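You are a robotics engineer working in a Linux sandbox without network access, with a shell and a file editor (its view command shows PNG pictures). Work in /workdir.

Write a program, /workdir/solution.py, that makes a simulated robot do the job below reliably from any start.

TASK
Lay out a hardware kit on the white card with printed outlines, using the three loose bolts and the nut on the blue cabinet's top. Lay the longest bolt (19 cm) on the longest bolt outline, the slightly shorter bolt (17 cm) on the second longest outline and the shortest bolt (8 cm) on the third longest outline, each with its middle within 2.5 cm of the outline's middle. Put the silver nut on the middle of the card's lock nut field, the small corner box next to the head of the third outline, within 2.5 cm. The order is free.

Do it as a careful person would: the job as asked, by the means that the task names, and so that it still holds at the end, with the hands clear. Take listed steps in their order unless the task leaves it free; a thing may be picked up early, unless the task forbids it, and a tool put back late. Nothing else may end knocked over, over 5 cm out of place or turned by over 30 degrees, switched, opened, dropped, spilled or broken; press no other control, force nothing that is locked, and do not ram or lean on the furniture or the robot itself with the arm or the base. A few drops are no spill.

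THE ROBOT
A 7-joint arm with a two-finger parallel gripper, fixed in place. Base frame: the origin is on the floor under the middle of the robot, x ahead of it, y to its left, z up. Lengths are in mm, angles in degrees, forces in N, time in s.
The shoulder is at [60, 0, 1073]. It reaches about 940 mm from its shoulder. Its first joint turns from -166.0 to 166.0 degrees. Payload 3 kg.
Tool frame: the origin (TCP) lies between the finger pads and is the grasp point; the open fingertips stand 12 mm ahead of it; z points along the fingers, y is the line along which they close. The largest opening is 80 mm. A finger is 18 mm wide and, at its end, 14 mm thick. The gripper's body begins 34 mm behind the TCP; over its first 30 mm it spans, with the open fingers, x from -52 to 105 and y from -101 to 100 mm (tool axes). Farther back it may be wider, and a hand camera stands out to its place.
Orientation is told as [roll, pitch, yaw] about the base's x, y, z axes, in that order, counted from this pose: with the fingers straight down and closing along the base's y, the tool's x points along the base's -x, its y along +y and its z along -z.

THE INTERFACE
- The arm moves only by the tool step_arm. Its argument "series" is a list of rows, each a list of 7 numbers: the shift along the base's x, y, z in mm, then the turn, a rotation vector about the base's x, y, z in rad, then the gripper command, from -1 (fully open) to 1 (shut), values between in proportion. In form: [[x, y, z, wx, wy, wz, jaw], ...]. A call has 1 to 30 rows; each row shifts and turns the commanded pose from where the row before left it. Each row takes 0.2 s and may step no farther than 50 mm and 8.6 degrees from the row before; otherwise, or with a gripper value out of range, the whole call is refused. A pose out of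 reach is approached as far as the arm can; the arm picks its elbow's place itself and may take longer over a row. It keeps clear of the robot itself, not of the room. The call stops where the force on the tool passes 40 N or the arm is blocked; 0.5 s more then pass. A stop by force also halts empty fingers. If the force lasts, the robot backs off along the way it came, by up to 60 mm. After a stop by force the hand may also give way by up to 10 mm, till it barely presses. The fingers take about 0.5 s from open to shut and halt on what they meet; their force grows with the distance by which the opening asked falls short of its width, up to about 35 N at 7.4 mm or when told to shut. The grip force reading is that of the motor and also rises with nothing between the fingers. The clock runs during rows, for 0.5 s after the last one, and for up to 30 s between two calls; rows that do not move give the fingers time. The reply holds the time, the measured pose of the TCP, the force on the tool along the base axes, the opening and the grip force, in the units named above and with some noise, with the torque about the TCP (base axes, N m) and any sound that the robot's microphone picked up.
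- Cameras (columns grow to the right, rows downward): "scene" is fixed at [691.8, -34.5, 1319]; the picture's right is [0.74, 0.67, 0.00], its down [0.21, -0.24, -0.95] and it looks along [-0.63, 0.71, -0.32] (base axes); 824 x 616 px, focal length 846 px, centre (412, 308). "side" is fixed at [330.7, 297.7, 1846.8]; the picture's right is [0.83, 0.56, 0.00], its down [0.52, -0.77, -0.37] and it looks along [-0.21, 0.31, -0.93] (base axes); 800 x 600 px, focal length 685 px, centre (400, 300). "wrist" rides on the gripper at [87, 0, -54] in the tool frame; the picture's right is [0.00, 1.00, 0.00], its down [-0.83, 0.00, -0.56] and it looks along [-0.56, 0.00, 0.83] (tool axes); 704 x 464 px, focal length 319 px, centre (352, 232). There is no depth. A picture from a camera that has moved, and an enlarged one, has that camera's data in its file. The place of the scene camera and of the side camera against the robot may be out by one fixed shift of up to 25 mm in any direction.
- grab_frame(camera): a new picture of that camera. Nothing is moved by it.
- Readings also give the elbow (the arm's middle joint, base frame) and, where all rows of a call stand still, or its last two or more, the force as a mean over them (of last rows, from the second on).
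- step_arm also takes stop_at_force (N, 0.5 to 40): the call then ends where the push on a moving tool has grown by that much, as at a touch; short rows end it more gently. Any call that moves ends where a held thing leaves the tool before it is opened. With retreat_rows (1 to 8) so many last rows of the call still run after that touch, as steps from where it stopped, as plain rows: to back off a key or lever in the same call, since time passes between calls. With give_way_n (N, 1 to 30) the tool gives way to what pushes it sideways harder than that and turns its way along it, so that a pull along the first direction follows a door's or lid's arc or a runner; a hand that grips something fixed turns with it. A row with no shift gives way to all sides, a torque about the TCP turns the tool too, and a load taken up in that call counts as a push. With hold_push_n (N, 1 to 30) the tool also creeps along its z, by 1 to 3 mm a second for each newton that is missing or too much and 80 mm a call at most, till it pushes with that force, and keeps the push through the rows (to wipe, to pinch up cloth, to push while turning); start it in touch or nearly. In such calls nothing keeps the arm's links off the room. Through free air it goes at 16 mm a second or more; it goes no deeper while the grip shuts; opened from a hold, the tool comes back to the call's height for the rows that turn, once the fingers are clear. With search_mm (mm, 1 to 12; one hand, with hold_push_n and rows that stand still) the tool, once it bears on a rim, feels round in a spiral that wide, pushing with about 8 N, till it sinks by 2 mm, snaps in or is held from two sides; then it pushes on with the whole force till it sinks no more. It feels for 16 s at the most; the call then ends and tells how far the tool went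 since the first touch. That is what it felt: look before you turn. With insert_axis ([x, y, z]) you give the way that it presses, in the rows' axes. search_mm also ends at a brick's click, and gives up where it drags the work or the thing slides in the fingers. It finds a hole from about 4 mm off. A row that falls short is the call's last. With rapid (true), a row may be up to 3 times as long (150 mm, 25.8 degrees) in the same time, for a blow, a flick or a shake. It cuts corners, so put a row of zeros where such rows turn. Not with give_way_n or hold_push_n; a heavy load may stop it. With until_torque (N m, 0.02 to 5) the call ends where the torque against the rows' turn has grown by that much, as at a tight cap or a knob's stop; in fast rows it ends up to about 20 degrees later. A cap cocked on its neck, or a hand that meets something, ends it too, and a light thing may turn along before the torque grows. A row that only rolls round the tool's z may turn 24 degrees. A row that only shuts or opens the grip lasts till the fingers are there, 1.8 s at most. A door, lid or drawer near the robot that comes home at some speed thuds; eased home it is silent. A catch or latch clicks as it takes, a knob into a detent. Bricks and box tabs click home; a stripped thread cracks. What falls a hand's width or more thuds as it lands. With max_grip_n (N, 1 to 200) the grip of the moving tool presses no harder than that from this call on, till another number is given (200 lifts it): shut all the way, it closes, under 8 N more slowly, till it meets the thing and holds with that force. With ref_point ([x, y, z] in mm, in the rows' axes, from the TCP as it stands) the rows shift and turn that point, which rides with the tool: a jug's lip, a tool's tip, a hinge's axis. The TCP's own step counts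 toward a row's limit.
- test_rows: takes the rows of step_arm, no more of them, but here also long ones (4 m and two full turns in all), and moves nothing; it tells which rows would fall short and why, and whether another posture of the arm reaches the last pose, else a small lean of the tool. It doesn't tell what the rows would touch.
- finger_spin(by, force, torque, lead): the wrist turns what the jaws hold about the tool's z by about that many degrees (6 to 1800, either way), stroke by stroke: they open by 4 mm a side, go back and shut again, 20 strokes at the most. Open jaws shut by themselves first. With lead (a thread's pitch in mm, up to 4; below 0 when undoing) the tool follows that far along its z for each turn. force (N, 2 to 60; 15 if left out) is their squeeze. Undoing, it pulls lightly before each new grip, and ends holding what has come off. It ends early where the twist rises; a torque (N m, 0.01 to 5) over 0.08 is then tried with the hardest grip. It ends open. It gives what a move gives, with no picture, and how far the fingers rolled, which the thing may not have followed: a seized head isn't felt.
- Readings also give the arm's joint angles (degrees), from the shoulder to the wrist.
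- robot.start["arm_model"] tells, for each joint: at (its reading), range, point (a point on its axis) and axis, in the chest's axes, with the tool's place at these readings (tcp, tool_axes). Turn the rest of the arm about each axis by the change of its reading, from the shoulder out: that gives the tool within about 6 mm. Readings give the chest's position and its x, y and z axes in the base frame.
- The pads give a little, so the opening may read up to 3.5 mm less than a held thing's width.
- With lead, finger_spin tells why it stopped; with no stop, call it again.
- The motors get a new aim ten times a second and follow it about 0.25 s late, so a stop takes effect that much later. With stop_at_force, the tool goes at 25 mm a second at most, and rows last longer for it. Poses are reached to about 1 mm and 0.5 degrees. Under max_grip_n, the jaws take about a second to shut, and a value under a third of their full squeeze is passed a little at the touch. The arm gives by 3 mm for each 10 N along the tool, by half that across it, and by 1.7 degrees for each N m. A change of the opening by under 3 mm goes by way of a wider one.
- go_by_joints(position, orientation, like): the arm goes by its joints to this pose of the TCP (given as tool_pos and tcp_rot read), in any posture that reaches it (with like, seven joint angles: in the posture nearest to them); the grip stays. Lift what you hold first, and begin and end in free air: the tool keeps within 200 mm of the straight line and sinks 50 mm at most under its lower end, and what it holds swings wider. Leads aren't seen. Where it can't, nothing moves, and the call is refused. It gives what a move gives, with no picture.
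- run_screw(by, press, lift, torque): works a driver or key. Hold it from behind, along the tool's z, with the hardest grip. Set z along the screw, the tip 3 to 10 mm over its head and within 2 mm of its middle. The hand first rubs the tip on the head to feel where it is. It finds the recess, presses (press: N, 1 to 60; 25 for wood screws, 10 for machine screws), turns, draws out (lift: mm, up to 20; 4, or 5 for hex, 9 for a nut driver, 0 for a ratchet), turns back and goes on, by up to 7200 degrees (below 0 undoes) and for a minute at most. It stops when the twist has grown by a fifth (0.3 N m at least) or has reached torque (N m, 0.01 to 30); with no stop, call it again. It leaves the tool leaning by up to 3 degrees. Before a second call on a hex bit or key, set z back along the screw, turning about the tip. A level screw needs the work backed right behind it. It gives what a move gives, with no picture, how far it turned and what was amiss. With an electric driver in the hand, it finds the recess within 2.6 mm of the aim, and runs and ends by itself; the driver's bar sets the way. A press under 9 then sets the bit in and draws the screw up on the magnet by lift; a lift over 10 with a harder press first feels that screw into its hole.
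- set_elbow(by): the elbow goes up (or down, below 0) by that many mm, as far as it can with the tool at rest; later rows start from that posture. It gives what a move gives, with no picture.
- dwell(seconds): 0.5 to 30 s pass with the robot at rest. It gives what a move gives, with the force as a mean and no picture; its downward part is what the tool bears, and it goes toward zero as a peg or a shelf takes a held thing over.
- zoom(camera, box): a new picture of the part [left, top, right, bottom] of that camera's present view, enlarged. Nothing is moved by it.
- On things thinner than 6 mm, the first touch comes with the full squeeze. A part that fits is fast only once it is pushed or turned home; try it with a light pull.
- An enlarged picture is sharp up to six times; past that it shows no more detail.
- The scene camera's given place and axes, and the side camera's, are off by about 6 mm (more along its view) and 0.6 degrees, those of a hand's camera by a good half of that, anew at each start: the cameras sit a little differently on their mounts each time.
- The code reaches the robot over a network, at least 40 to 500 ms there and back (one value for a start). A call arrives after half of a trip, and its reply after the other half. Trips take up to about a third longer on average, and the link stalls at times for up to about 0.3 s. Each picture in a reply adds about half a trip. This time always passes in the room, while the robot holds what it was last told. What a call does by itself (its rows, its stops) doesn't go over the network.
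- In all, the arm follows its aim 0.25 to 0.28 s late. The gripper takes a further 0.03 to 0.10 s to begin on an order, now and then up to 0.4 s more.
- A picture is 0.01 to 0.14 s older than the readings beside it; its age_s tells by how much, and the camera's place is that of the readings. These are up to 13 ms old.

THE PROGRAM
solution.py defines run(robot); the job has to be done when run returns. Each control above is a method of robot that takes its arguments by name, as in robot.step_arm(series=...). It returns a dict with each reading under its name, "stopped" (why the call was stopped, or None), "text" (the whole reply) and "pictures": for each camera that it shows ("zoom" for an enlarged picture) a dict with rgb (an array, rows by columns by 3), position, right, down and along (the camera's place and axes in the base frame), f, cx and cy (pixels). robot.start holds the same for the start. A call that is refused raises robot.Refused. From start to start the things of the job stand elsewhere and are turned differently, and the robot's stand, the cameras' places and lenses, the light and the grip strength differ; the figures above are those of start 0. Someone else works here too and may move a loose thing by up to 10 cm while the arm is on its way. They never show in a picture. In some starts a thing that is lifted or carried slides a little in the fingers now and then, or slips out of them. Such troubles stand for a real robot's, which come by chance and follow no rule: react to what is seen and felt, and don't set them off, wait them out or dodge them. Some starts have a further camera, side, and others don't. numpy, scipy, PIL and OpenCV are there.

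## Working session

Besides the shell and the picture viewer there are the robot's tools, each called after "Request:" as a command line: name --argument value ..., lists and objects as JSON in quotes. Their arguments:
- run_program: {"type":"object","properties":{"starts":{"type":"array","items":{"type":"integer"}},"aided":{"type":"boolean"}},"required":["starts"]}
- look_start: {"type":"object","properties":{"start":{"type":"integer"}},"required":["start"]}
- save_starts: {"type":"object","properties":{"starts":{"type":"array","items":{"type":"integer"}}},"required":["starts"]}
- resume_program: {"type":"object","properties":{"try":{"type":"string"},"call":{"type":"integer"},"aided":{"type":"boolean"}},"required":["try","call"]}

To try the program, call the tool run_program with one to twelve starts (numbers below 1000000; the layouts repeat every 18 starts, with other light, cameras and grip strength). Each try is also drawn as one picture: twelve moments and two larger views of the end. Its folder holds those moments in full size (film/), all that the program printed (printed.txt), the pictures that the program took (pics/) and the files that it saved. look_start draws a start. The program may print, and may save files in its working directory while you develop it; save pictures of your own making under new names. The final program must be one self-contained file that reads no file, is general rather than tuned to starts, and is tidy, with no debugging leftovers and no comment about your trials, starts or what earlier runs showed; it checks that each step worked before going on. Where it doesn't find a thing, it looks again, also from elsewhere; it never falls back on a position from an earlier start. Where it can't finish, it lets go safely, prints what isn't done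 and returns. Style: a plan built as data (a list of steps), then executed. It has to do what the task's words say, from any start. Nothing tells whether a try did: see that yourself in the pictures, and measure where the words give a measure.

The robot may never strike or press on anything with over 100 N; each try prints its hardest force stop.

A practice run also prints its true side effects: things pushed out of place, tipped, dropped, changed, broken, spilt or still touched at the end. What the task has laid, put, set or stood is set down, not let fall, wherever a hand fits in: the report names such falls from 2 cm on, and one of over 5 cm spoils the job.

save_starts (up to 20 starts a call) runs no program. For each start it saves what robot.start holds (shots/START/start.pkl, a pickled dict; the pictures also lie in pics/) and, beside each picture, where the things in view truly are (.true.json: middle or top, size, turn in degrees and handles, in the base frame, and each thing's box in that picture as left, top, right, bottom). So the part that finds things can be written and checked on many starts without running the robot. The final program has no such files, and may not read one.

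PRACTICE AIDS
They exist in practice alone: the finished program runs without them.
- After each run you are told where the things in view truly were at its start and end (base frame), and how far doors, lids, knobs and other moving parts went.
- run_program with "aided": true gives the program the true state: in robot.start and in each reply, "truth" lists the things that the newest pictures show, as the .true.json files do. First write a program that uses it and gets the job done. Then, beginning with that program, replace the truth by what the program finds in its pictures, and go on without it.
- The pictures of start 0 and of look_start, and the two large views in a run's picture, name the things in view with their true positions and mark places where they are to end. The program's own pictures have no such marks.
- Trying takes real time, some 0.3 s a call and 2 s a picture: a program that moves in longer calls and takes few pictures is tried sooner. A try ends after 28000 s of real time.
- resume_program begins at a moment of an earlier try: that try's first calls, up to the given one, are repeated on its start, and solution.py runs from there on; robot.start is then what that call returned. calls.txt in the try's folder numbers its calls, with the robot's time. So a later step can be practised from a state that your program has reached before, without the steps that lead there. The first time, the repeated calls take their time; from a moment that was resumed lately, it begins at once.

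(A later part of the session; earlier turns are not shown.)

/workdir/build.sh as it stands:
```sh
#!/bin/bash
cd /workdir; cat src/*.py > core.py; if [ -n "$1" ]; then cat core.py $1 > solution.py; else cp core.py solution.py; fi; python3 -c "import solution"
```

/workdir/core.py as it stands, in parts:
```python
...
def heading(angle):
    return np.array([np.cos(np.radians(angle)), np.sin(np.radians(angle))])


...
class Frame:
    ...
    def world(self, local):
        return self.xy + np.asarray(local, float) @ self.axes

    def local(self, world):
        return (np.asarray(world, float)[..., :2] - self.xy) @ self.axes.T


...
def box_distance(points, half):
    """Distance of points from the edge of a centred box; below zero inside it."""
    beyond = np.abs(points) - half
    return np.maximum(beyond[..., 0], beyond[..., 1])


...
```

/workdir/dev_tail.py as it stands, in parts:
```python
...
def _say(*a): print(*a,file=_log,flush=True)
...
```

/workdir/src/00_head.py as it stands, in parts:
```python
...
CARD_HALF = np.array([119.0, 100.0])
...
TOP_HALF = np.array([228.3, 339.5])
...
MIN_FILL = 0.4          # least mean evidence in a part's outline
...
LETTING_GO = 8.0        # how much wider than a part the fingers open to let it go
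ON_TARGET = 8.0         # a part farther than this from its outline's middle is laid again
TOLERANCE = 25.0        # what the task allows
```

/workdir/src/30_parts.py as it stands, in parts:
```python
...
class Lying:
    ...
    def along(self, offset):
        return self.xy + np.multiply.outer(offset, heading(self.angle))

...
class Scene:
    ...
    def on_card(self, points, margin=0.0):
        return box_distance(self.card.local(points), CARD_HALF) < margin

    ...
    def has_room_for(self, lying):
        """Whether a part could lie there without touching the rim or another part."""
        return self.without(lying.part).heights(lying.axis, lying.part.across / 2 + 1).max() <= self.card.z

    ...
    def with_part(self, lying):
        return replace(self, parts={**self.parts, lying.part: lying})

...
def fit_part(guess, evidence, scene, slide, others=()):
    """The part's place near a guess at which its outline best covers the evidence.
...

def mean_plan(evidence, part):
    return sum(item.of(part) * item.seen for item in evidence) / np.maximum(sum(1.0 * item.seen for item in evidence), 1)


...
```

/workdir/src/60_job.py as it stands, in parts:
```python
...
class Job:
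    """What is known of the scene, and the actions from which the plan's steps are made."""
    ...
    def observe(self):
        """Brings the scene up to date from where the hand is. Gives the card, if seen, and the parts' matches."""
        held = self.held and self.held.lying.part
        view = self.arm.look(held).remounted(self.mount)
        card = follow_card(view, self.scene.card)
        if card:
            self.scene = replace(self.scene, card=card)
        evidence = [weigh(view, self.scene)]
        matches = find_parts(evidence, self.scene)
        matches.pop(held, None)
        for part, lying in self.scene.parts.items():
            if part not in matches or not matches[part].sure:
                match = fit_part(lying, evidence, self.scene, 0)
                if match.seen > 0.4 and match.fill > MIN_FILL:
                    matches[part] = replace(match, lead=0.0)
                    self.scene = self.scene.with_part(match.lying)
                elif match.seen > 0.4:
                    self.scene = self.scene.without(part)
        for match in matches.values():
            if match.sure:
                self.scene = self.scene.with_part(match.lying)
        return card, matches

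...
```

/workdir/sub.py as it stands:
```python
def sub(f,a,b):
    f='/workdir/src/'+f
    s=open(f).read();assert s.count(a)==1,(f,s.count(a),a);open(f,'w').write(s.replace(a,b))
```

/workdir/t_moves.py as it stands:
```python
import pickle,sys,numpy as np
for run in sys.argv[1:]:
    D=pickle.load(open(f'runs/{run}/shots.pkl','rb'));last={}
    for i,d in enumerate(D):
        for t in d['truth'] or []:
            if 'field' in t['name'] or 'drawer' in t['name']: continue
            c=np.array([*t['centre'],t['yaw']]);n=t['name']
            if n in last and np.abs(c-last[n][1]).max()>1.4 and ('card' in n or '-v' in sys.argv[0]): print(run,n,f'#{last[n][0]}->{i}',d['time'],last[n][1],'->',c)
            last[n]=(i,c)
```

```bash
cd /workdir && python - <<'EOF'
from sub import sub
sub('30_parts.py','''def mean_plan(evidence, part):''','''def follow_part(lying, evidence, scene):
    """The match for a part near its last place. A bolt with an end out of sight keeps its place lengthwise."""
    match = replace(fit_part(lying, evidence, scene, 0), lead=0.0)
    shift = (match.lying.xy - lying.xy) @ heading(match.lying.angle)
    if lying.part.is_bolt and match.seen < 0.95 and abs(shift) < 9:
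        return replace(match, lying=replace(match.lying, xy=match.lying.along(-shift)))
    return match


def mean_plan(evidence, part):''')
sub('60_job.py','''                match = fit_part(lying, evidence, self.scene, 0)
                if match.seen > 0.4 and match.fill > MIN_FILL:
                    matches[part] = replace(match, lead=0.0)
''','''                match = follow_part(lying, evidence, self.scene)
                if match.seen > 0.4 and match.fill > MIN_FILL:
                    matches[part] = match
''')
sub('00_head.py','ON_TARGET = 8.0  ','ON_TARGET = 10.0 ')
EOF
cat > dev_shake.py <<'EOF'

# ======== development only: the program's beliefs are falsified, as if things had been moved since it last looked
_rng=None
def _off():
    return _rng.uniform(30,100)*heading(_rng.uniform(0,360))
_lay=Job.lay;_done=set()
def _lay2(s,part):
    global _rng
    if _rng is None:_rng=np.random.default_rng(int(np.asarray(s.robot.start['pictures']['wrist']['rgb']).sum()))
    if part not in _done and part in s.scene.parts:
        _done.add(part);l=s.scene.parts[part]
        for _ in range(50):
            m=replace(l,xy=l.xy+_off(),angle=l.angle+_rng.uniform(-30,30))
            if s.scene.has_room_for(m):
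                s.scene=s.scene.with_part(m);_say('SHAKE',part.name,(m.xy-l.xy).round(),round(m.angle-l.angle));break
    return _lay(s,part)
Job.lay=_lay2
_carry=Job.carry_to_outline;_n=[0]
def _carry2(s):
    _n[0]+=1
    if _n[0] in (1,3,4):
        c=s.scene.card
        for _ in range(50):
            m=replace(c,xy=c.xy+_off(),angle=c.angle+_rng.uniform(-20,20))
            corners=m.world(np.array(list(product((-1,1),(-1,1))))*CARD_HALF)
            if box_distance(s.scene.top.local(corners),TOP_HALF).max()<-8:
                ps={p:(replace(l,xy=m.world(c.local(l.xy)),angle=l.angle+m.angle-c.angle) if s.scene.on_card(l.xy) else l) for p,l in s.scene.parts.items()}
                s.scene=replace(s.scene,card=m,parts=ps);_say('SHAKE card',(m.xy-c.xy).round(),round(m.angle-c.angle));break
    return _carry(s)
Job.carry_to_outline=_carry2
EOF
cat dev_tail.py dev_shake.py > /tmp/t.py; ./build.sh /tmp/t.py
```

```text
(no output)
```

Request:
run_program --starts '[2,8,10,13,16,17]' --aided true

```text
start 2: the program ran to its end; ended at 257 s after 114 calls; force stops 0; side effects: none; picture: runs/015_start2/film.png
truly, at the start (base frame, mm): counted extra long bolt middle [350.0, 609.0, 968.0], turned 45.0 degrees; next card extra long bolt field top [380.0, 448.0, 963.0], turned -45.0 degrees; counted long bolt middle [618.0, 378.0, 968.0], turned 45.0 degrees; next card long bolt field top [342.0, 426.0, 963.0], turned -45.0 degrees; spare medium bolt middle [184.0, 681.0, 967.0], turned 135.0 degrees; next card medium bolt field top [286.0, 426.0, 963.0], turned -45.0 degrees; counted lock nut middle [498.0, 430.0, 966.0], turned 140.0 degrees; next card lock nut field top [240.0, 410.0, 963.0], turned -45.0 degrees
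truly, at the end (base frame, mm): counted extra long bolt middle [379.0, 451.0, 970.0], turned -45.0 degrees; next card extra long bolt field top [380.0, 448.0, 963.0], turned -45.0 degrees; counted long bolt middle [340.0, 429.0, 970.0], turned -45.0 degrees; next card long bolt field top [343.0, 427.0, 963.0], turned -45.0 degrees; spare medium bolt middle [286.0, 426.0, 969.0], turned -44.0 degrees; next card medium bolt field top [286.0, 426.0, 963.0], turned -45.0 degrees; counted lock nut middle [236.0, 407.0, 969.0], turned 140.0 degrees; next card lock nut field top [240.0, 410.0, 963.0], turned -45.0 degrees; next kit card middle [337.0, 399.0, 961.0], turned -45.0 degrees; top parts cabinet drawer middle [259.0, 400.0, 863.0], slid to 0.0 (shut 0.0, open 375.0); second parts cabinet drawer middle [259.0, 400.0, 755.0], slid to 0.0 (shut 0.0, open 375.0)
truly, parts that move: top parts cabinet drawer slides from 0 (shut) to 375 (open) mm: 0 at the start, 0 to 0 on the way, 0 at the end; second parts cabinet drawer slides from 0 (shut) to 375 (open) mm: 0 at the start, 0 to 0 on the way, 0 at the end; third parts cabinet drawer slides from 0 (shut) to 375 (open) mm: 0 at the start, 0 to 0 on the way, 0 at the end
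done: the longest bolt lies on its outline, 2 mm off
done: the second longest bolt lies on its outline, 2 mm off
done: the shortest bolt lies on its outline, 1 mm off
done: the lock nut lies on its outline, 4 mm off

start 8: the program ran to its end; ended at 313 s after 134 calls; force stops 0; side effects: none; picture: runs/015_start8/film.png
truly, at the start (base frame, mm): counted extra long bolt middle [311.0, 578.0, 968.0], turned 45.0 degrees; next card extra long bolt field top [410.0, 488.0, 963.0], turned -45.0 degrees; counted long bolt middle [480.0, 262.0, 968.0], turned 45.0 degrees; next card long bolt field top [373.0, 467.0, 963.0], turned -45.0 degrees; spare medium bolt middle [281.0, 695.0, 967.0], turned 135.0 degrees; next card medium bolt field top [317.0, 467.0, 963.0], turned -45.0 degrees; counted lock nut middle [593.0, 497.0, 966.0], turned 21.0 degrees; next card lock nut field top [270.0, 450.0, 963.0], turned -45.0 degrees; next kit card middle [367.0, 439.0, 961.0], turned -45.0 degrees
truly, at the end (base frame, mm): counted extra long bolt middle [403.0, 495.0, 970.0], turned -45.0 degrees; next card extra long bolt field top [406.0, 493.0, 963.0], turned -45.0 degrees; counted long bolt middle [368.0, 474.0, 970.0], turned -45.0 degrees; next card long bolt field top [368.0, 472.0, 963.0], turned -45.0 degrees; spare medium bolt middle [314.0, 473.0, 969.0], turned -45.0 degrees; next card medium bolt field top [312.0, 471.0, 963.0], turned -45.0 degrees; counted lock nut middle [264.0, 453.0, 969.0], turned 22.0 degrees; next card lock nut field top [265.0, 455.0, 963.0], turned -45.0 degrees; next kit card middle [362.0, 444.0, 961.0], turned -45.0 degrees; top parts cabinet drawer middle [294.0, 435.0, 863.0], slid to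 0.0 (shut 0.0, open 375.0); second parts cabinet drawer middle [294.0, 435.0, 755.0], slid to 0.0 (shut 0.0, open 375.0)
truly, parts that move: top parts cabinet drawer slides from 0 (shut) to 375 (open) mm: 0 at the start, 0 to 0 on the way, 0 at the end; second parts cabinet drawer slides from 0 (shut) to 375 (open) mm: 0 at the start, 0 to 0 on the way, 0 at the end; third parts cabinet drawer slides from 0 (shut) to 375 (open) mm: 0 at the start, 0 to 0 on the way, 0 at the end; fourth parts cabinet drawer slides from 0 (shut) to 375 (open) mm: 0 at the start, 0 to 0 on the way, 0 at the end
lay shortest bolt: there is no room on the outline of the shortest bolt
done: the longest bolt lies on its outline, 3 mm off
done: the second longest bolt lies on its outline, 2 mm off
done: the shortest bolt lies on its outline, 3 mm off
done: the lock nut lies on its outline, 2 mm off

start 10: the program ran to its end; ended at 237 s after 113 calls; force stops 0; side effects: none; picture: runs/015_start10/film.png
truly, at the start (base frame, mm): counted extra long bolt middle [708.0, 391.0, 968.0], turned 0.0 degrees; next card extra long bolt field top [594.0, 154.0, 963.0], turned -90.0 degrees; counted long bolt middle [701.0, -50.0, 968.0], turned 0.0 degrees; next card long bolt field top [553.0, 165.0, 963.0], turned -90.0 degrees; spare medium bolt middle [630.0, 317.0, 967.0], turned 90.0 degrees; next card medium bolt field top [513.0, 205.0, 963.0], turned -90.0 degrees; counted lock nut middle [707.0, 10.0, 966.0], turned -174.0 degrees; next card lock nut field top [468.0, 226.0, 963.0], turned -90.0 degrees; next kit card middle [529.0, 150.0, 961.0], turned -90.0 degrees; top parts cabinet drawer middle [516.0, 150.0, 863.0], slid to 0.0 (shut 0.0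, open 375.0); second parts cabinet drawer middle [516.0, 150.0, 755.0], slid to 0.0 (shut 0.0, open 375.0)
truly, at the end (base frame, mm): counted extra long bolt middle [595.0, 157.0, 970.0], turned -89.0 degrees; next card extra long bolt field top [594.0, 154.0, 963.0], turned -90.0 degrees; counted long bolt middle [553.0, 167.0, 970.0], turned -90.0 degrees; next card long bolt field top [553.0, 166.0, 963.0], turned -90.0 degrees; spare medium bolt middle [512.0, 204.0, 969.0], turned -90.0 degrees; next card medium bolt field top [513.0, 205.0, 963.0], turned -90.0 degrees; counted lock nut middle [466.0, 228.0, 969.0], turned 179.0 degrees; next card lock nut field top [468.0, 226.0, 963.0], turned -90.0 degrees; next kit card middle [529.0, 150.0, 961.0], turned -90.0 degrees; top parts cabinet drawer middle [516.0, 150.0, 863.0], slid to 0.0 (shut 0.0, open 375.0); second parts cabinet drawer middle [516.0, 150.0, 755.0], slid to 0.0 (shut 0.0, open 375.0)
truly, parts that move: top parts cabinet drawer slides from 0 (shut) to 375 (open) mm: 0 at the start, 0 to 0 on the way, 0 at the end; second parts cabinet drawer slides from 0 (shut) to 375 (open) mm: 0 at the start, 0 to 0 on the way, 0 at the end; third parts cabinet drawer slides from 0 (shut) to 375 (open) mm: 0 at the start, 0 to 0 on the way, 0 at the end
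done: the longest bolt lies on its outline, 2 mm off
done: the second longest bolt lies on its outline, 1 mm off
done: the shortest bolt lies on its outline, 3 mm off
done: the lock nut lies on its outline, 3 mm off

start 13: the program ran to its end; ended at 220 s after 110 calls; force stops 0; side effects: none; picture: runs/015_start13/film.png
truly, at the start (base frame, mm): counted extra long bolt middle [254.0, 634.0, 968.0], turned 45.0 degrees; next card extra long bolt field top [374.0, 454.0, 963.0], turned -45.0 degrees; counted long bolt middle [445.0, 306.0, 968.0], turned 45.0 degrees; next card long bolt field top [336.0, 433.0, 963.0], turned -45.0 degrees; spare medium bolt middle [167.0, 681.0, 967.0], turned 135.0 degrees; next card medium bolt field top [280.0, 433.0, 963.0], turned -45.0 degrees; counted lock nut middle [506.0, 425.0, 966.0], turned -5.0 degrees; next card lock nut field top [233.0, 416.0, 963.0], turned -45.0 degrees; next kit card middle [330.0, 405.0, 961.0], turned -45.0 degrees; top parts cabinet drawer middle [259.0, 400.0, 863.0], slid to 0.0 (shut 0.0, open 375.0)
truly, at the end (base frame, mm): counted extra long bolt middle [373.0, 456.0, 970.0], turned -46.0 degrees; next card extra long bolt field top [374.0, 454.0, 963.0], turned -45.0 degrees; counted long bolt middle [336.0, 434.0, 970.0], turned -45.0 degrees; next card long bolt field top [336.0, 433.0, 963.0], turned -45.0 degrees; spare medium bolt middle [280.0, 432.0, 969.0], turned -45.0 degrees; next card medium bolt field top [280.0, 433.0, 963.0], turned -45.0 degrees; counted lock nut middle [229.0, 413.0, 969.0], turned -15.0 degrees; next card lock nut field top [233.0, 416.0, 963.0], turned -45.0 degrees; next kit card middle [330.0, 405.0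, 961.0], turned -45.0 degrees; top parts cabinet drawer middle [259.0, 400.0, 863.0], slid to 0.0 (shut 0.0, open 375.0); second parts cabinet drawer middle [259.0, 400.0, 755.0], slid to 0.0 (shut 0.0, open 375.0)
truly, parts that move: top parts cabinet drawer slides from 0 (shut) to 375 (open) mm: 0 at the start, 0 to 0 on the way, 0 at the end; second parts cabinet drawer slides from 0 (shut) to 375 (open) mm: 0 at the start, 0 to 0 on the way, 0 at the end; third parts cabinet drawer slides from 0 (shut) to 375 (open) mm: 0 at the start, 0 to 0 on the way, 0 at the end
done: the longest bolt lies on its outline, 2 mm off
done: the second longest bolt lies on its outline, 0 mm off
done: the shortest bolt lies on its outline, 2 mm off
done: the lock nut lies on its outline, 6 mm off

start 16: the program ran to its end; ended at 248 s after 112 calls; force stops 0; side effects: none; picture: runs/015_start16/film.png
truly, at the start (base frame, mm): counted extra long bolt middle [231.0, 644.0, 968.0], turned 45.0 degrees; next card extra long bolt field top [343.0, 484.0, 963.0], turned -45.0 degrees; counted long bolt middle [456.0, 375.0, 968.0], turned 45.0 degrees; next card long bolt field top [306.0, 463.0, 963.0], turned -45.0 degrees; spare medium bolt middle [175.0, 711.0, 967.0], turned 135.0 degrees; next card medium bolt field top [249.0, 463.0, 963.0], turned -45.0 degrees; counted lock nut middle [418.0, 500.0, 966.0], turned 172.0 degrees; next card lock nut field top [203.0, 447.0, 963.0], turned -45.0 degrees; next kit card middle [300.0, 436.0, 961.0], turned -45.0 degrees
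truly, at the end (base frame, mm): counted extra long bolt middle [342.0, 487.0, 970.0], turned -45.0 degrees; next card extra long bolt field top [343.0, 485.0, 963.0], turned -45.0 degrees; counted long bolt middle [303.0, 468.0, 970.0], turned -45.0 degrees; next card long bolt field top [306.0, 463.0, 963.0], turned -45.0 degrees; spare medium bolt middle [251.0, 464.0, 969.0], turned -45.0 degrees; next card medium bolt field top [249.0, 463.0, 963.0], turned -45.0 degrees; counted lock nut middle [203.0, 443.0, 969.0], turned -180.0 degrees; next card lock nut field top [203.0, 447.0, 963.0], turned -45.0 degrees; next kit card middle [300.0, 436.0, 961.0], turned -45.0 degrees; top parts cabinet drawer middle [223.0, 435.0, 863.0], slid to 0.0 (shut 0.0, open 375.0); second parts cabinet drawer middle [223.0, 435.0, 755.0], slid to 0.0 (shut 0.0, open 375.0)
truly, parts that move: top parts cabinet drawer slides from 0 (shut) to 375 (open) mm: 0 at the start, 0 to 0 on the way, 0 at the end; second parts cabinet drawer slides from 0 (shut) to 375 (open) mm: 0 at the start, 0 to 0 on the way, 0 at the end; third parts cabinet drawer slides from 0 (shut) to 375 (open) mm: 0 at the start, 0 to 0 on the way, 0 at the end; fourth parts cabinet drawer slides from 0 (shut) to 375 (open) mm: 0 at the start, 0 to 0 on the way, 0 at the end
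done: the longest bolt lies on its outline, 2 mm off
done: the second longest bolt lies on its outline, 4 mm off
done: the shortest bolt lies on its outline, 2 mm off
done: the lock nut lies on its outline, 4 mm off

start 17: the program ran to its end; ended at 324 s after 133 calls; force stops 0; side effects: none; picture: runs/015_start17/film.png
truly, at the start (base frame, mm): counted extra long bolt middle [117.0, 591.0, 968.0], turned 45.0 degrees; next card extra long bolt field top [319.0, 537.0, 963.0], turned -45.0 degrees; counted long bolt middle [482.0, 419.0, 968.0], turned 45.0 degrees; next card long bolt field top [282.0, 516.0, 963.0], turned -45.0 degrees; spare medium bolt middle [344.0, 692.0, 967.0], turned 135.0 degrees; next card medium bolt field top [225.0, 515.0, 963.0], turned -45.0 degrees; counted lock nut middle [479.0, 498.0, 966.0], turned 56.0 degrees; next card lock nut field top [179.0, 499.0, 963.0], turned -45.0 degrees; next kit card middle [276.0, 488.0, 961.0], turned -45.0 degrees; top parts cabinet drawer middle [258.0, 471.0, 863.0], slid to 0.0 (shut 0.0, open 375.0); second parts cabinet drawer middle [258.0, 471.0, 755.0], slid to 0.0 (shut 0.0, open 375.0)
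truly, at the end (base frame, mm): counted extra long bolt middle [319.0, 537.0, 970.0], turned -45.0 degrees; next card extra long bolt field top [319.0, 537.0, 963.0], turned -45.0 degrees; counted long bolt middle [282.0, 516.0, 970.0], turned -45.0 degrees; next card long bolt field top [282.0, 516.0, 963.0], turned -45.0 degrees; spare medium bolt middle [224.0, 516.0, 969.0], turned -45.0 degrees; next card medium bolt field top [225.0, 516.0, 963.0], turned -45.0 degrees; counted lock nut middle [176.0, 497.0, 969.0], turned 46.0 degrees; next card lock nut field top [179.0, 499.0, 963.0], turned -45.0 degrees; next kit card middle [276.0, 488.0, 961.0], turned -45.0 degrees; top parts cabinet drawer middle [258.0, 471.0, 863.0], slid to 0.0 (shut 0.0, open 375.0); second parts cabinet drawer middle [258.0, 471.0, 755.0], slid to 0.0 (shut 0.0, open 375.0)
truly, parts that move: top parts cabinet drawer slides from 0 (shut) to 375 (open) mm: 0 at the start, 0 to 0 on the way, 0 at the end; second parts cabinet drawer slides from 0 (shut) to 375 (open) mm: 0 at the start, 0 to 0 on the way, 0 at the end; third parts cabinet drawer slides from 0 (shut) to 375 (open) mm: 0 at the start, 0 to 0 on the way, 0 at the end; fourth parts cabinet drawer slides from 0 (shut) to 375 (open) mm: 0 at the start, 0 to 0 on the way, 0 at the end
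lay second longest bolt: the second longest bolt doesn't lie on its outline
done: the longest bolt lies on its outline, 1 mm off
done: the second longest bolt lies on its outline, 2 mm off
done: the shortest bolt lies on its outline, 1 mm off
done: the lock nut lies on its outline, 3 mm off
```

```bash
cd /workdir && python t_moves.py runs/015_start8 runs/015_start17 2>&1 | tail; cut -c1-210 runs/015_start8/dev.txt | sed -n '7,140p' | grep -v "^let_go"
```

```text
Traceback (most recent call last):
  File "/workdir/t_moves.py", line 3, in <module>
    D=pickle.load(open(f'runs/{run}/shots.pkl','rb'));last={}
                  ~~~~^^^^^^^^^^^^^^^^^^^^^^^^^^^^^^
FileNotFoundError: [Errno 2] No such file or directory: 'runs/runs/015_start8/shots.pkl'
SHAKE longest bolt [-66. -50.] 16
lay longest bolt
    step 34.0 14  [238.5, 522.1, 1019.3] [-3.3, 0.0, 60.3] w 80.2 F [1.0, 0.2, 0.0] j [40, 5, 33, 121, -7, 56, 16] 
  obs#5 1.7s card [-0.4 -0.6] | seco e95.5,342.8,0 f0.94 s0.58
    step 38.3 6  [215.3, 496.3, 1179.2] [-0.1, 6.0, 45.3] w 80.2 F [-0.5, -0.8, 0.8] j [38, -5, 32, 106, 5, 83, 24] 
  obs#6 2.5s card [-0.9  0.5] | long e0.8,-0.1,0 f0.93 s1.00 SURE | shor e1.6,0.5,3 f0.99 s0.85 | seco e162.5,491.2,92 f0.89 s0.51
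    step 43.5 6  [306.1, 575.2, 1018.3] [-3.1, 0.0, 45.1] w 80.2 F [-0.3, 0.8, 0.0] j [40, 19, 30, 104, -14, 62, 31] 
  obs#7 1.2s card [-0.2 -0. ] | long e0.8,-0.1,0 f0.93 s0.86
    step 46.8 1  [306.1, 575.3, 1018.0] [-3.0, -0.1, 45.1] w 25.8 F [-1.0, 0.4, 0.1] j [40, 19, 30, 104, -14, 62, 31] 
pick [306.7 574.1 975.1  45.1   0.   -3. ] open 26.0 bite 5.2 room 169 stretch 552
    step 48.5 4  [305.8, 572.4, 994.5] [-3.0, -0.1, 45.1] w 25.8 F [0.9, 0.5, 0.2] j [41, 20, 30, 106, -15, 58, 32] 
    step 49.8 2  [306.4, 576.0, 995.5] [-3.0, -0.1, 45.1] w 25.8 F [-0.1, 0.9, 0.2] j [41, 21, 30, 105, -15, 59, 32] 
    step 54.3 18 2.5 [306.3, 575.6, 974.0] [-3.1, -0.1, 45.1] w 25.8 F [0.7, -0.1, 1.9] j [41, 22, 29, 106, -16, 56, 33] 
    step 56.0 3  [306.5, 575.5, 974.3] [-3.2, -0.1, 45.1] w 11.2 F [0.5, -0.4, 2.0] j [41, 22, 29, 106, -16, 56, 33] 
    step 57.9 5  [307.4, 577.0, 1010.7] [-3.1, -0.1, 45.1] w 11.2 F [-0.2, 0.4, -0.7] j [41, 20, 30, 104, -14, 61, 31] 
SHAKE card [ 34. -19.] -3
carry_to_outline
    step 62.4 17  [443.9, 473.8, 1013.9] [-3.0, 0.2, -48.4] w 11.2 F [0.1, 0.9, -1.9] j [38, 16, 14, 106, -4, 61, 102] 
  obs#8 3.0s card [-1.3  0.6]
    step 67.7 4  [399.4, 501.6, 1012.6] [-3.0, 0.2, -44.8] w 11.2 F [0.0, 0.6, -1.4] j [40, 15, 17, 108, -4, 61, 103] 
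  obs#9 0.7s card [-0.7  1.2]
    step 70.2 2  [400.7, 500.8, 1012.8] [-3.0, 0.2, -44.8] w 11.2 F [0.4, -0.8, -1.1] j [40, 15, 17, 108, -4, 61, 103] 
set_down [400.2 499.3 977.3 -45.    0.   -3. ] room 103
    step 71.7 3  [400.5, 501.8, 1001.9] [-3.0, 0.2, -44.8] w 11.2 F [0.4, 0.1, -1.4] j [40, 16, 16, 108, -4, 60, 103] 
    step 73.0 2  [399.6, 498.8, 1002.1] [-3.0, 0.2, -45.3] w 11.2 F [0.6, 0.9, -1.2] j [40, 15, 16, 109, -4, 59, 104] 
    step 77.9 21 4.0 [400.0, 498.3, 976.6] [-3.0, -0.1, -45.3] w 11.2 F [0.4, 0.2, -0.1] j [41, 17, 16, 110, -5, 56, 104] stopped in row 20: the force on the tool changed by as much as was ask
    step 79.2 2  [400.0, 498.2, 977.0] [-3.0, 0.2, -45.3] w 11.2 F [-0.8, -1.1, -1.7] j [40, 17, 16, 110, -5, 56, 104] 
    step 80.4 2  [399.9, 498.4, 978.7] [-3.0, 0.2, -45.3] w 11.2 F [0.6, -0.7, -1.5] j [40, 17, 16, 110, -5, 56, 104] 
    step 82.1 3  [399.9, 498.4, 978.7] [-3.0, 0.2, -45.3] w 19.6 F [0.2, -0.1, 1.1] j [40, 17, 16, 110, -5, 56, 104] 
    step 83.8 4  [400.9, 499.9, 1024.0] [-3.0, 0.2, -45.3] w 19.6 F [-0.5, -0.4, -0.3] j [40, 14, 16, 107, -4, 62, 103] 
check
    step 87.5 14  [330.8, 417.6, 1179.1] [0.1, 5.8, 45.0] w 79.9 F [-1.0, 0.2, -0.3] j [37, -8, 18, 111, 4, 83, 9] 
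  obs#10 2.5s card [-0.2 -0.3] | long e-0.5,-1.3,-1 f0.80 s1.00 SURE | shor e1.6,1.0,2 f0.97 s0.75 | seco e-0.5,0.0,1 f0.98 s1.00 SURE | lock e3.9,1.0,0 f0.80 s0.58
SHAKE second longest bolt [50. 63.] -29
lay second longest bolt
    step 93.2 8  [522.7, 322.5, 1017.2] [0.0, 0.0, 16.6] w 79.9 F [0.2, -0.5, 0.2] j [26, 6, 9, 119, -1, 55, 19] 
  obs#11 1.8s card  | shor e-282.2,49.9,166 f0.92 s0.28 | seco e-2.7,0.3,1 f0.94 s0.65
search second longest bolt
    step 98.4 9  [385.3, 529.7, 1179.9] [0.0, 6.2, 45.1] w 79.9 F [0.3, 0.3, -0.3] j [40, 17, 22, 80, -4, 90, 16] 
  obs#12 2.7s card [-0.5  0.2] | long e-0.3,-0.6,-1 f0.83 s1.00 SURE | shor e1.6,0.8,1 f0.88 s1.00 SURE | seco e0.4,2.0,-1 f0.95 s0.43 | lock e2.8,-0.4,0 f0.99 s1.00 SURE
    step 104.3 9  [448.3, 234.6, 1177.1] [0.1, 6.1, 45.1] w 79.9 F [0.6, -0.3, 0.1] j [24, -16, 7, 119, 0, 83, -15] 
  obs#13 2.3s card [-0.7 -0.7] | long e-0.3,-1.3,-1 f0.72 s0.75 | seco e-0.6,-0.2,-0 f0.96 s1.00 SURE | lock e3.1,2.7,0 f0.99 s1.00 SURE
    step 109.3 6  [476.1, 256.1, 1015.9] [0.2, 0.1, 44.9] w 79.9 F [-0.4, 0.7, 0.7] j [23, -6, 8, 134, 1, 52, -14] 
  obs#14 1.1s card  | seco e-0.6,0.6,0 f0.95 s0.93
    step 112.3 2  [475.6, 257.7, 1016.1] [0.2, 0.0, 45.2] w 25.9 F [-0.6, 0.4, -0.1] j [24, -6, 8, 134, 1, 52, -14] 
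pick [475.  257.8 973.1  45.2   0.    0. ] open 26.0 bite 7.1 room 274 stretch 415
    step 114.0 4  [474.7, 257.6, 991.7] [0.2, 0.0, 45.2] w 25.9 F [0.1, 0.0, 0.3] j [24, -4, 8, 136, 1, 48, -14] 
    step 115.3 2  [474.7, 257.3, 993.3] [0.2, 0.0, 45.2] w 25.9 F [0.1, 0.4, -0.9] j [23, -4, 8, 136, 1, 48, -14] 
    step 119.7 18 2.5 [474.8, 258.5, 972.4] [0.2, 0.0, 45.2] w 25.9 F [-0.6, -1.0, 0.0] j [23, -2, 8, 137, 1, 45, -14] stopped in row 17: the force on the tool changed by as much as was ask
    step 121.4 3  [474.8, 258.6, 972.5] [0.2, 0.0, 45.2] w 11.2 F [0.6, 0.2, 0.1] j [23, -2, 8, 137, 1, 45, -14] 
    step 123.3 5  [474.9, 259.1, 1010.2] [-0.3, 0.2, 45.2] w 11.2 F [0.2, -0.9, -2.0] j [23, -6, 9, 135, 1, 51, -14] 
carry_to_outline
    step 127.6 17  [361.3, 473.6, 1010.6] [-0.3, -0.1, -44.6] w 11.2 F [0.5, -0.5, -1.6] j [35, 7, 23, 120, -3, 54, 104] 
  obs#15 1.3s card [-0.1  0.6] | long e-0.3,-0.8,-1 f0.89 s0.67
    step 130.8 2  [362.7, 474.8, 1010.4] [-0.3, -0.1, -44.5] w 11.2 F [-0.8, 0.3, -1.3] j [35, 7, 23, 120, -3, 54, 104] 
set_down [363.5 476.4 975.5 -44.9   0.    0. ] room 152
    step 132.3 3  [363.9, 475.2, 999.7] [-0.3, -0.1, -44.5] w 11.2 F [-0.2, 0.4, -1.6] j [35, 8, 23, 120, -4, 53, 105] 
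    step 133.7 2  [363.6, 476.5, 999.4] [-0.3, -0.1, -45.0] w 11.2 F [-0.4, -0.4, -1.2] j [35, 8, 23, 120, -4, 53, 105] 
    step 137.9 21 4.0 [363.0, 476.7, 974.9] [-0.3, -0.1, -45.0] w 11.2 F [1.2, -0.5, -1.9] j [36, 10, 23, 121, -5, 50, 106] stopped in row 16: the force on the tool changed by as much as was ask
    step 139.2 2  [364.0, 478.1, 975.6] [-0.3, -0.1, -45.0] w 11.2 F [-0.3, -0.1, -1.8] j [36, 10, 23, 121, -5, 50, 106] 
    step 140.8 3  [364.0, 478.1, 975.7] [-0.3, -0.1, -45.0] w 20.3 F [-0.2, 0.2, -0.4] j [36, 10, 23, 121, -5, 50, 106] 
    step 142.5 4  [363.0, 476.8, 1021.0] [-0.3, -0.1, -45.0] w 20.3 F [0.2, -0.7, 0.2] j [35, 6, 23, 119, -3, 56, 105] 
check
    step 146.2 14  [333.0, 413.9, 1181.4] [0.2, 6.2, 44.9] w 79.8 F [0.2, 0.8, 0.2] j [34, -9, 20, 110, 4, 84, 9] 
  obs#16 2.8s card [-0.5  0.3] | long e-0.5,-1.0,-1 f0.80 s1.00 SURE | shor e1.6,0.7,2 f0.96 s0.77 | seco e-0.4,-0.6,-1 f0.92 s1.00 SURE | lock e3.1,1.8,0 f0.85 s0.72
SHAKE shortest bolt [52. 26.] -9
lay shortest bolt
    step 154.3 16  [331.3, 716.8, 1018.4] [-2.6, 0.2, 126.9] w 79.8 F [-0.4, 0.0, 0.9] j [54, 47, 27, 60, -22, 75, -48] 
  obs#17 1.3s card  | shor e1.6,-0.0,-1 f0.92 s0.73
search shortest bolt
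    step 160.3 16  [383.9, 528.3, 1180.7] [0.4, 6.1, 44.7] w 79.8 F [-0.8, 0.0, 1.4] j [41, 16, 20, 81, -3, 90, 16] 
  obs#18 2.4s card [-0.5  0.5] | long e0.0,-0.7,-1 f0.84 s1.00 SURE | shor e0.7,0.7,1 f0.90 s1.00 SURE | seco e0.2,-0.2,-0 f0.90 s1.00 SURE | lock e3.0,-0.5,0 f0.99 s0.98 SURE
    step 167.6 16  [280.7, 691.4, 1018.0] [0.3, 0.1, 136.0] w 79.8 F [1.0, -0.2, 0.5] j [50, 39, 31, 74, -20, 72, -54] 
  obs#19 1.3s card  | shor e0.4,-0.2,0 f0.88 s1.00 SURE
    step 170.8 2  [281.5, 692.6, 1017.9] [0.3, 0.1, 135.0] w 23.6 F [0.3, -0.4, 1.1] j [51, 40, 31, 74, -20, 72, -53] 
pick [282.9 693.4 973.1 135.1   0.    0. ] open 24.0 bite 6.1 room 59 stretch 649
    step 172.6 4  [280.9, 692.8, 993.7] [0.3, 0.1, 134.9] w 23.6 F [-0.1, 0.1, 0.8] j [51, 41, 31, 76, -21, 69, -52] 
    step 173.9 2  [283.3, 693.4, 992.2] [0.3, 0.1, 135.0] w 23.6 F [-0.2, -0.2, -0.1] j [51, 41, 31, 76, -21, 69, -52] 
    step 178.1 18 2.5 [283.8, 693.9, 972.2] [0.2, 0.1, 135.0] w 23.5 F [-1.2, -0.5, 0.4] j [51, 42, 30, 77, -22, 67, -52] stopped in row 17: the force on the tool changed by as much as was ask
    step 179.8 3  [284.5, 694.2, 972.4] [0.2, 0.1, 135.0] w 8.8 F [-1.2, 0.6, -0.1] j [51, 42, 30, 77, -22, 67, -52] 
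    step 181.8 5  [283.8, 695.1, 1009.0] [0.2, 0.1, 135.0] w 8.8 F [0.4, -0.3, -0.4] j [51, 41, 31, 74, -21, 72, -53] 
SHAKE card [-58.  35.] 12
carry_to_outline
    step 188.7 30  [245.4, 494.5, 1010.3] [-0.2, 0.0, -32.3] w 8.8 F [0.3, -0.6, -0.7] j [50, 1, 19, 127, 0, 52, 102] 
    step 189.8 1  [245.4, 494.6, 1010.1] [-0.2, 0.0, -32.8] w 8.8 F [-0.2, -0.4, -1.3] j [50, 1, 19, 127, 0, 52, 102] 
  obs#20 2.6s card [-0.2  0.5] | seco e-12.2,48.0,36 f0.96 s0.21
  TROUBLE in carry_to_outline there is no room on the outline of the shortest bolt
  TROUBLE in lay there is no room on the outline of the shortest bolt
recover
carry_aside
    step 194.1 1  [245.4, 494.6, 1010.2] [-0.2, 0.0, -32.8] w 8.8 F [-0.2, -0.8, -0.6] j [50, 1, 19, 127, 0, 52, 102] 
    step 196.1 5  [178.1, 548.4, 1009.7] [-0.2, 0.0, -32.8] w 8.8 F [-0.1, 0.1, -0.3] j [55, 7, 23, 120, -3, 54, 113] 
set_down [177.8 551.6 972.4 -32.7   0.    0. ] room 152
    step 197.5 3  [179.3, 548.6, 995.7] [-0.2, 0.0, -32.8] w 8.8 F [-0.1, -0.4, -0.4] j [55, 8, 23, 121, -4, 52, 113] 
    step 198.8 2  [176.9, 551.6, 996.6] [-0.2, 0.0, -32.8] w 8.8 F [0.3, 0.2, -0.3] j [55, 8, 23, 120, -4, 52, 114] 
    step 203.2 21 4.0 [177.0, 552.9, 972.4] [-0.2, 0.0, -32.8] w 8.8 F [0.2, 0.2, 0.4] j [56, 10, 23, 121, -5, 49, 114] stopped in row 17: the force on the tool changed by as much as was ask
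    step 204.5 2 3.0 [177.3, 552.3, 973.5] [-0.2, 0.0, -32.8] w 8.8 F [0.4, -0.2, 0.0] j [55, 10, 23, 122, -5, 49, 114] 
    step 205.8 2  [177.8, 553.3, 973.1] [-0.2, 0.0, -32.8] w 8.8 F [-0.3, -0.4, -0.6] j [55, 11, 23, 121, -5, 49, 114] 
    step 207.2 2  [177.8, 553.4, 975.0] [-0.2, 0.0, -32.8] w 8.8 F [-0.3, 0.1, -0.1] j [55, 10, 23, 121, -5, 50, 114] 
    step 208.9 3  [177.8, 553.4, 974.8] [-0.2, 0.0, -32.8] w 18.1 F [-0.4, 0.8, -0.1] j [55, 10, 23, 121, -5, 50, 114] 
    step 210.6 4  [175.1, 553.8, 1018.1] [-0.2, 0.0, -32.8] w 18.1 F [-0.7, 0.2, 0.0] j [55, 7, 24, 119, -3, 55, 113] 
check
    step 213.9 12  [332.8, 417.5, 1182.3] [0.2, 5.9, 45.4] w 80.1 F [-0.3, -0.9, -0.7] j [44, -8, 11, 110, 3, 84, 10] 
  obs#21 2.4s card [-0.2  0.2] | long e-0.3,-1.2,-1 f0.82 s1.00 SURE | shor e-0.1,-1.0,-0 f0.96 s1.00 SURE | seco e0.0,-0.9,-1 f0.92 s1.00 SURE | lock e3.0,1.2,0 f0.76 s0.56
SHAKE lock nut [ 27. -21.] -12
lay lock nut
    step 220.1 11  [622.5, 478.8, 1020.5] [0.0, 0.0, 60.3] w 80.1 F [0.5, 0.3, 0.5] j [37, 38, 6, 70, -4, 72, -18] 
  obs#22 0.5s card  | lock e0.8,1.2,0 f0.91 s1.00 SURE
    step 223.6 7  [595.9, 496.7, 1016.2] [0.0, 0.0, 45.4] w 80.1 F [0.2, -0.1, -0.1] j [41, 36, 3, 74, -2, 70, -2] 
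  obs#23 0.5s card  | lock e1.4,0.7,0 f0.93 s1.00 SURE
    step 226.2 2  [595.9, 496.6, 1017.7] [0.0, -0.1, 45.4] w 35.8 F [-0.5, 0.5, -0.2] j [41, 36, 3, 74, -2, 70, -2] 
pick [594.1 498.2 973.1  45.1   0.    0. ] open 36.0 bite 5.5 room 19 stretch 651
    step 228.0 4  [594.7, 498.2, 992.6] [0.0, -0.1, 45.4] w 35.8 F [-0.3, 0.1, 0.1] j [41, 37, 3, 76, -2, 67, -2] 
    step 229.3 2  [594.0, 497.9, 993.9] [0.0, -0.1, 44.9] w 35.8 F [0.4, 0.2, 2.6] j [41, 37, 3, 76, -2, 67, -1] 
    step 233.7 18 2.5 [593.6, 498.3, 972.2] [0.0, -0.1, 44.9] w 35.8 F [-0.2, -1.1, 1.1] j [41, 38, 3, 78, -2, 64, -1] stopped in row 18: the force on the tool changed by as much as was ask
    step 235.4 3  [593.6, 498.3, 972.2] [0.0, -0.1, 44.9] w 21.2 F [-0.5, -1.0, 0.1] j [41, 38, 3, 78, -2, 64, -1] 
    step 237.3 5  [593.1, 499.5, 1011.5] [0.0, -0.1, 44.9] w 21.2 F [-0.7, 0.4, 0.2] j [41, 36, 3, 75, -2, 69, -1] 
SHAKE card [ 25. -31.] 3
carry_to_outline
    step 241.0 14  [286.1, 418.9, 1010.1] [0.1, -0.1, 44.9] w 21.2 F [0.2, 1.4, -0.2] j [49, -8, 13, 137, 2, 50, 15] 
  obs#24 1.4s card [2.1 0.5]
    step 244.5 3  [265.5, 458.7, 1009.6] [0.0, -0.1, 44.9] w 21.2 F [0.3, -0.2, 0.1] j [50, -4, 16, 132, 1, 51, 20] 
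  obs#25 1.8s card [-0.5  0.1] | shor e-0.1,-1.4,-1 f0.93 s0.54
    step 248.2 2  [264.4, 455.6, 1009.8] [0.0, -0.1, 44.9] w 21.2 F [0.6, -0.2, 0.8] j [50, -4, 15, 133, 1, 51, 20] 
set_down [264.4 455.4 975.2  45.1   0.    0. ] room 283
    step 249.8 3  [263.8, 456.2, 999.8] [0.0, -0.2, 44.9] w 21.2 F [-0.3, 0.0, 0.2] j [50, -3, 16, 134, 1, 49, 20] 
    step 251.1 2  [264.4, 454.1, 998.6] [0.0, -0.1, 44.9] w 21.2 F [0.2, 0.4, 0.4] j [50, -3, 16, 134, 1, 49, 20] 
    step 255.2 21 4.0 [264.8, 454.6, 975.1] [0.0, -0.1, 44.9] w 21.2 F [0.3, 0.1, 0.3] j [50, -1, 16, 135, 0, 46, 21] stopped in row 16: the force on the tool changed by as much as was ask
    step 256.5 2  [265.2, 453.7, 976.1] [0.0, -0.1, 44.9] w 21.2 F [0.5, -0.1, 0.3] j [50, -1, 16, 135, 0, 46, 20] 
    step 258.2 3  [264.9, 453.9, 976.3] [0.2, 0.1, 45.2] w 30.3 F [-0.2, 0.0, -0.2] j [50, -1, 16, 135, 1, 46, 20] 
```

```bash
cd /workdir && awk '/^lay second/{c++} c>=1' runs/015_start17/dev.txt | cut -c1-210 | head -62
```

```text
lay second longest bolt
    step 101.4 26  [473.3, 363.8, 1016.5] [-0.1, -0.1, -126.2] w 80.0 F [0.3, 0.1, 0.0] j [94, 6, -54, 122, 6, 54, -197] 
  obs#11 1.2s card  | seco e-37.8,-0.2,-0 f0.95 s0.86
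    step 104.8 3  [451.6, 385.6, 1017.4] [0.0, -0.1, -135.1] w 80.0 F [-0.9, -0.3, 0.9] j [96, 6, -52, 122, 6, 54, -184] 
  obs#12 2.1s card [-1.5  0.1] | long e198.9,39.4,90 f0.96 s0.71 | seco e-37.8,0.3,-1 f0.55 s0.93
    step 108.8 2  [451.6, 386.8, 1017.1] [-0.1, -0.1, -135.6] w 25.6 F [0.6, 0.0, 0.4] j [96, 6, -52, 122, 6, 54, -184] 
pick [450.9 388.4 972.2 224.5   0.    0. ] open 26.0 bite 7.1 room 150 stretch 475
    step 110.6 4  [451.5, 386.7, 991.3] [-0.1, -0.1, -135.6] w 25.6 F [-0.1, 0.3, -0.7] j [94, 9, -51, 124, 9, 51, -186] 
    step 111.9 2  [450.0, 388.7, 992.2] [-0.1, -0.1, -135.6] w 25.6 F [-0.5, -0.1, -0.1] j [95, 9, -51, 124, 9, 51, -186] 
    step 115.8 18 2.5 [450.4, 389.0, 972.3] [-0.1, -0.1, -135.6] w 25.6 F [-1.9, -0.1, -0.6] j [93, 11, -49, 124, 12, 49, -188] stopped in row 15: the force on the tool changed by as much as was ask
    step 117.6 3  [450.4, 389.0, 972.4] [-0.1, -0.1, -135.6] w 10.9 F [-0.9, 0.2, 0.3] j [93, 11, -49, 124, 12, 49, -188] 
    step 119.5 5  [450.2, 388.4, 1010.7] [-0.1, -0.2, -135.6] w 10.9 F [0.2, 0.6, -1.9] j [94, 7, -50, 122, 6, 54, -184] 
carry_to_outline
    step 123.8 16  [274.9, 520.2, 1011.6] [0.1, 0.1, 135.8] w 10.9 F [0.4, -0.2, -1.1] j [112, 9, -45, 120, 8, 54, -74] 
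  obs#13 1.4s card [-0.9 -0.2] | long e-0.3,-0.5,0 f0.90 s0.63
    step 127.1 2  [277.1, 520.0, 1010.6] [0.1, -0.1, 134.8] w 10.9 F [-0.6, -0.3, -1.7] j [112, 9, -45, 120, 8, 54, -73] 
set_down [276.9 519.5 975.4 134.8   0.    0. ] room 186
    step 128.6 3  [277.1, 519.6, 999.6] [0.1, -0.1, 134.8] w 10.9 F [-0.2, -0.5, -1.3] j [111, 10, -45, 120, 9, 53, -74] 
    step 129.9 2  [277.0, 519.6, 999.6] [0.1, -0.1, 134.8] w 10.9 F [-0.3, 0.7, -1.6] j [111, 10, -45, 120, 9, 53, -74] 
    step 134.5 21 4.0 [276.8, 519.0, 975.1] [0.0, 0.3, 134.8] w 10.9 F [0.3, -0.2, 0.4] j [112, 13, -46, 122, 12, 50, -76] stopped in row 18: the force on the tool changed by as much as was ask
let_go
    step 135.8 2  [276.8, 519.0, 975.6] [0.0, 0.4, 134.8] w 10.9 F [0.1, -0.4, -0.9] j [112, 13, -46, 122, 12, 50, -76] 
    step 137.6 3  [277.6, 519.0, 975.6] [0.0, 0.4, 134.8] w 19.9 F [0.4, 0.2, 0.3] j [112, 13, -46, 122, 12, 50, -76] 
    step 139.3 4  [276.6, 519.6, 1020.4] [0.0, 0.4, 134.8] w 19.9 F [0.1, 0.1, -0.3] j [113, 8, -47, 119, 7, 56, -72] 
check
    step 142.8 13  [246.2, 459.7, 1179.0] [0.0, 6.0, 45.2] w 79.8 F [0.1, -0.5, -0.1] j [113, -12, -42, 111, -5, 83, 28] 
  obs#14 2.6s card [-0.8  0.2] | seco e-0.3,-1.2,-1 f0.91 s1.00 SURE | long e-0.5,-0.5,-0 f0.86 s1.00 SURE | shor e0.4,-0.6,4 f0.97 s0.80 | lock e0.9,-0.9,0 f0.89 s0.40
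  TROUBLE in lay the second longest bolt doesn't lie on its outline
recover
check
    step 147.4 2  [246.2, 459.6, 1179.1] [-0.1, 5.9, 45.1] w 79.8 F [-0.5, 0.1, 0.1] j [113, -12, -42, 111, -5, 83, 28] 
  obs#15 2.5s card [-0.9  0.4] | seco e-0.3,-1.2,-1 f0.90 s1.00 SURE | long e-0.6,-0.5,-0 f0.86 s1.00 SURE | shor e0.4,-0.6,4 f0.97 s0.78 | lock e0.9,-1.1,0 f0.89 s0.41
lay second longest bolt
    step 154.3 13  [302.7, 490.7, 1018.7] [0.1, 0.2, 134.4] w 79.8 F [0.7, -0.6, -1.1] j [117, 6, -54, 122, 5, 54, -74] 
  obs#16 1.9s card [-1.1  0.4] | long e-0.6,-0.3,0 f0.87 s0.74 | seco e-0.3,-0.5,-0 f0.93 s0.95
    step 158.1 2  [303.5, 490.7, 1019.7] [0.1, 0.2, 135.0] w 26.1 F [0.8, -0.9, -0.4] j [117, 6, -54, 122, 5, 55, -75] 
pick [303.3 492.  975.2 134.9   0.    0. ] open 26.0 bite 7.1 room 186 stretch 474
    step 159.8 4  [302.5, 489.7, 994.2] [0.1, 0.2, 135.0] w 26.1 F [-0.4, 0.3, 0.4] j [115, 8, -52, 124, 8, 51, -77] 
    step 161.1 2  [303.5, 493.2, 995.8] [-0.2, -0.2, 135.0] w 26.1 F [-0.5, -0.4, -0.6] j [115, 8, -52, 124, 9, 51, -78] 
    step 165.1 18 2.5 [303.9, 493.2, 974.9] [-0.2, -0.2, 135.0] w 26.1 F [-0.3, 0.4, 0.8] j [113, 11, -51, 125, 12, 49, -79] stopped in row 15: the force on the tool changed by as much as was ask
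    step 166.4 2  [303.5, 493.5, 976.2] [-0.2, -0.2, 135.0] w 26.1 F [-0.3, 0.1, -0.4] j [113, 11, -51, 125, 11, 49, -79] 
    step 168.1 3  [303.6, 493.5, 976.1] [-0.2, -0.2, 135.0] w 11.2 F [0.4, 1.0, 0.3] j [113, 11, -51, 125, 11, 49, -79] 
    step 170.0 5  [304.5, 493.0, 1014.5] [-0.3, -0.2, 135.0] w 11.2 F [0.0, -0.5, -1.0] j [114, 6, -51, 123, 6, 54, -76] 
SHAKE card [ 75. -17.] 8
carry_to_outline
    step 171.6 3  [346.5, 502.0, 1012.2] [-0.1, -0.1, 142.8] w 11.2 F [0.5, -0.6, -2.0] j [107, 13, -49, 116, 12, 56, -91] 
  obs#17 3.0s card [-2.   0.4]
    step 176.7 4  [274.4, 519.9, 1011.3] [0.1, -0.2, 135.5] w 11.2 F [-0.2, -0.1, -1.2] j [116, 10, -50, 120, 9, 54, -74] 
  obs#18 1.3s card [-0.8 -0. ] | long e58.2,6.4,6 f0.68 s0.80
    step 179.9 2  [275.7, 520.0, 1010.9] [0.1, -0.2, 135.0] w 11.2 F [-0.4, 0.5, -1.5] j [116, 10, -50, 120, 9, 54, -74] 
set_down [276.8 519.7 976.1 135.1   0.    0. ] room 186
    step 181.4 3  [276.7, 519.0, 999.9] [0.1, -0.2, 135.0] w 11.2 F [0.2, -0.5, -1.6] j [115, 11, -50, 120, 10, 53, -75] 
    step 182.8 2  [276.8, 520.5, 1000.9] [0.1, -0.2, 135.0] w 11.1 F [0.1, -0.6, -1.4] j [115, 11, -50, 120, 11, 53, -75] 
    step 187.4 21 4.0 [276.8, 520.7, 975.1] [0.0, -0.4, 135.0] w 11.1 F [0.9, 1.8, -0.6] j [114, 14, -48, 122, 14, 50, -77] stopped in row 19: the force on the tool changed by as much as was ask
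let_go
    step 188.7 2  [277.2, 520.5, 975.9] [0.0, 0.3, 135.0] w 11.1 F [-0.1, -0.5, -1.7] j [114, 14, -48, 121, 13, 50, -76] 
    step 190.2 3  [277.2, 520.6, 976.0] [0.0, 0.3, 135.0] w 20.0 F [0.3, 0.8, 0.0] j [114, 14, -48, 121, 13, 50, -76] 
    step 192.0 4  [278.1, 520.3, 1020.9] [0.0, 0.3, 135.0] w 20.0 F [0.3, -1.1, -0.4] j [114, 9, -48, 119, 8, 56, -73] 
check
    step 195.7 14  [248.5, 458.8, 1180.6] [0.4, 6.4, 45.1] w 80.2 F [0.7, -0.3, 0.2] j [115, -12, -44, 111, -5, 84, 28] 
  obs#19 3.0s card [-1.2  0.1] | long e-0.4,-1.1,-0 f0.85 s1.00 SURE | shor e0.3,-0.0,4 f0.98 s0.79 | seco e-0.3,-0.7,-1 f0.90 s1.00 SURE | lock e0.4,-0.3,0 f0.90 s0.44
SHAKE shortest bolt [-16. -53.] 25
```

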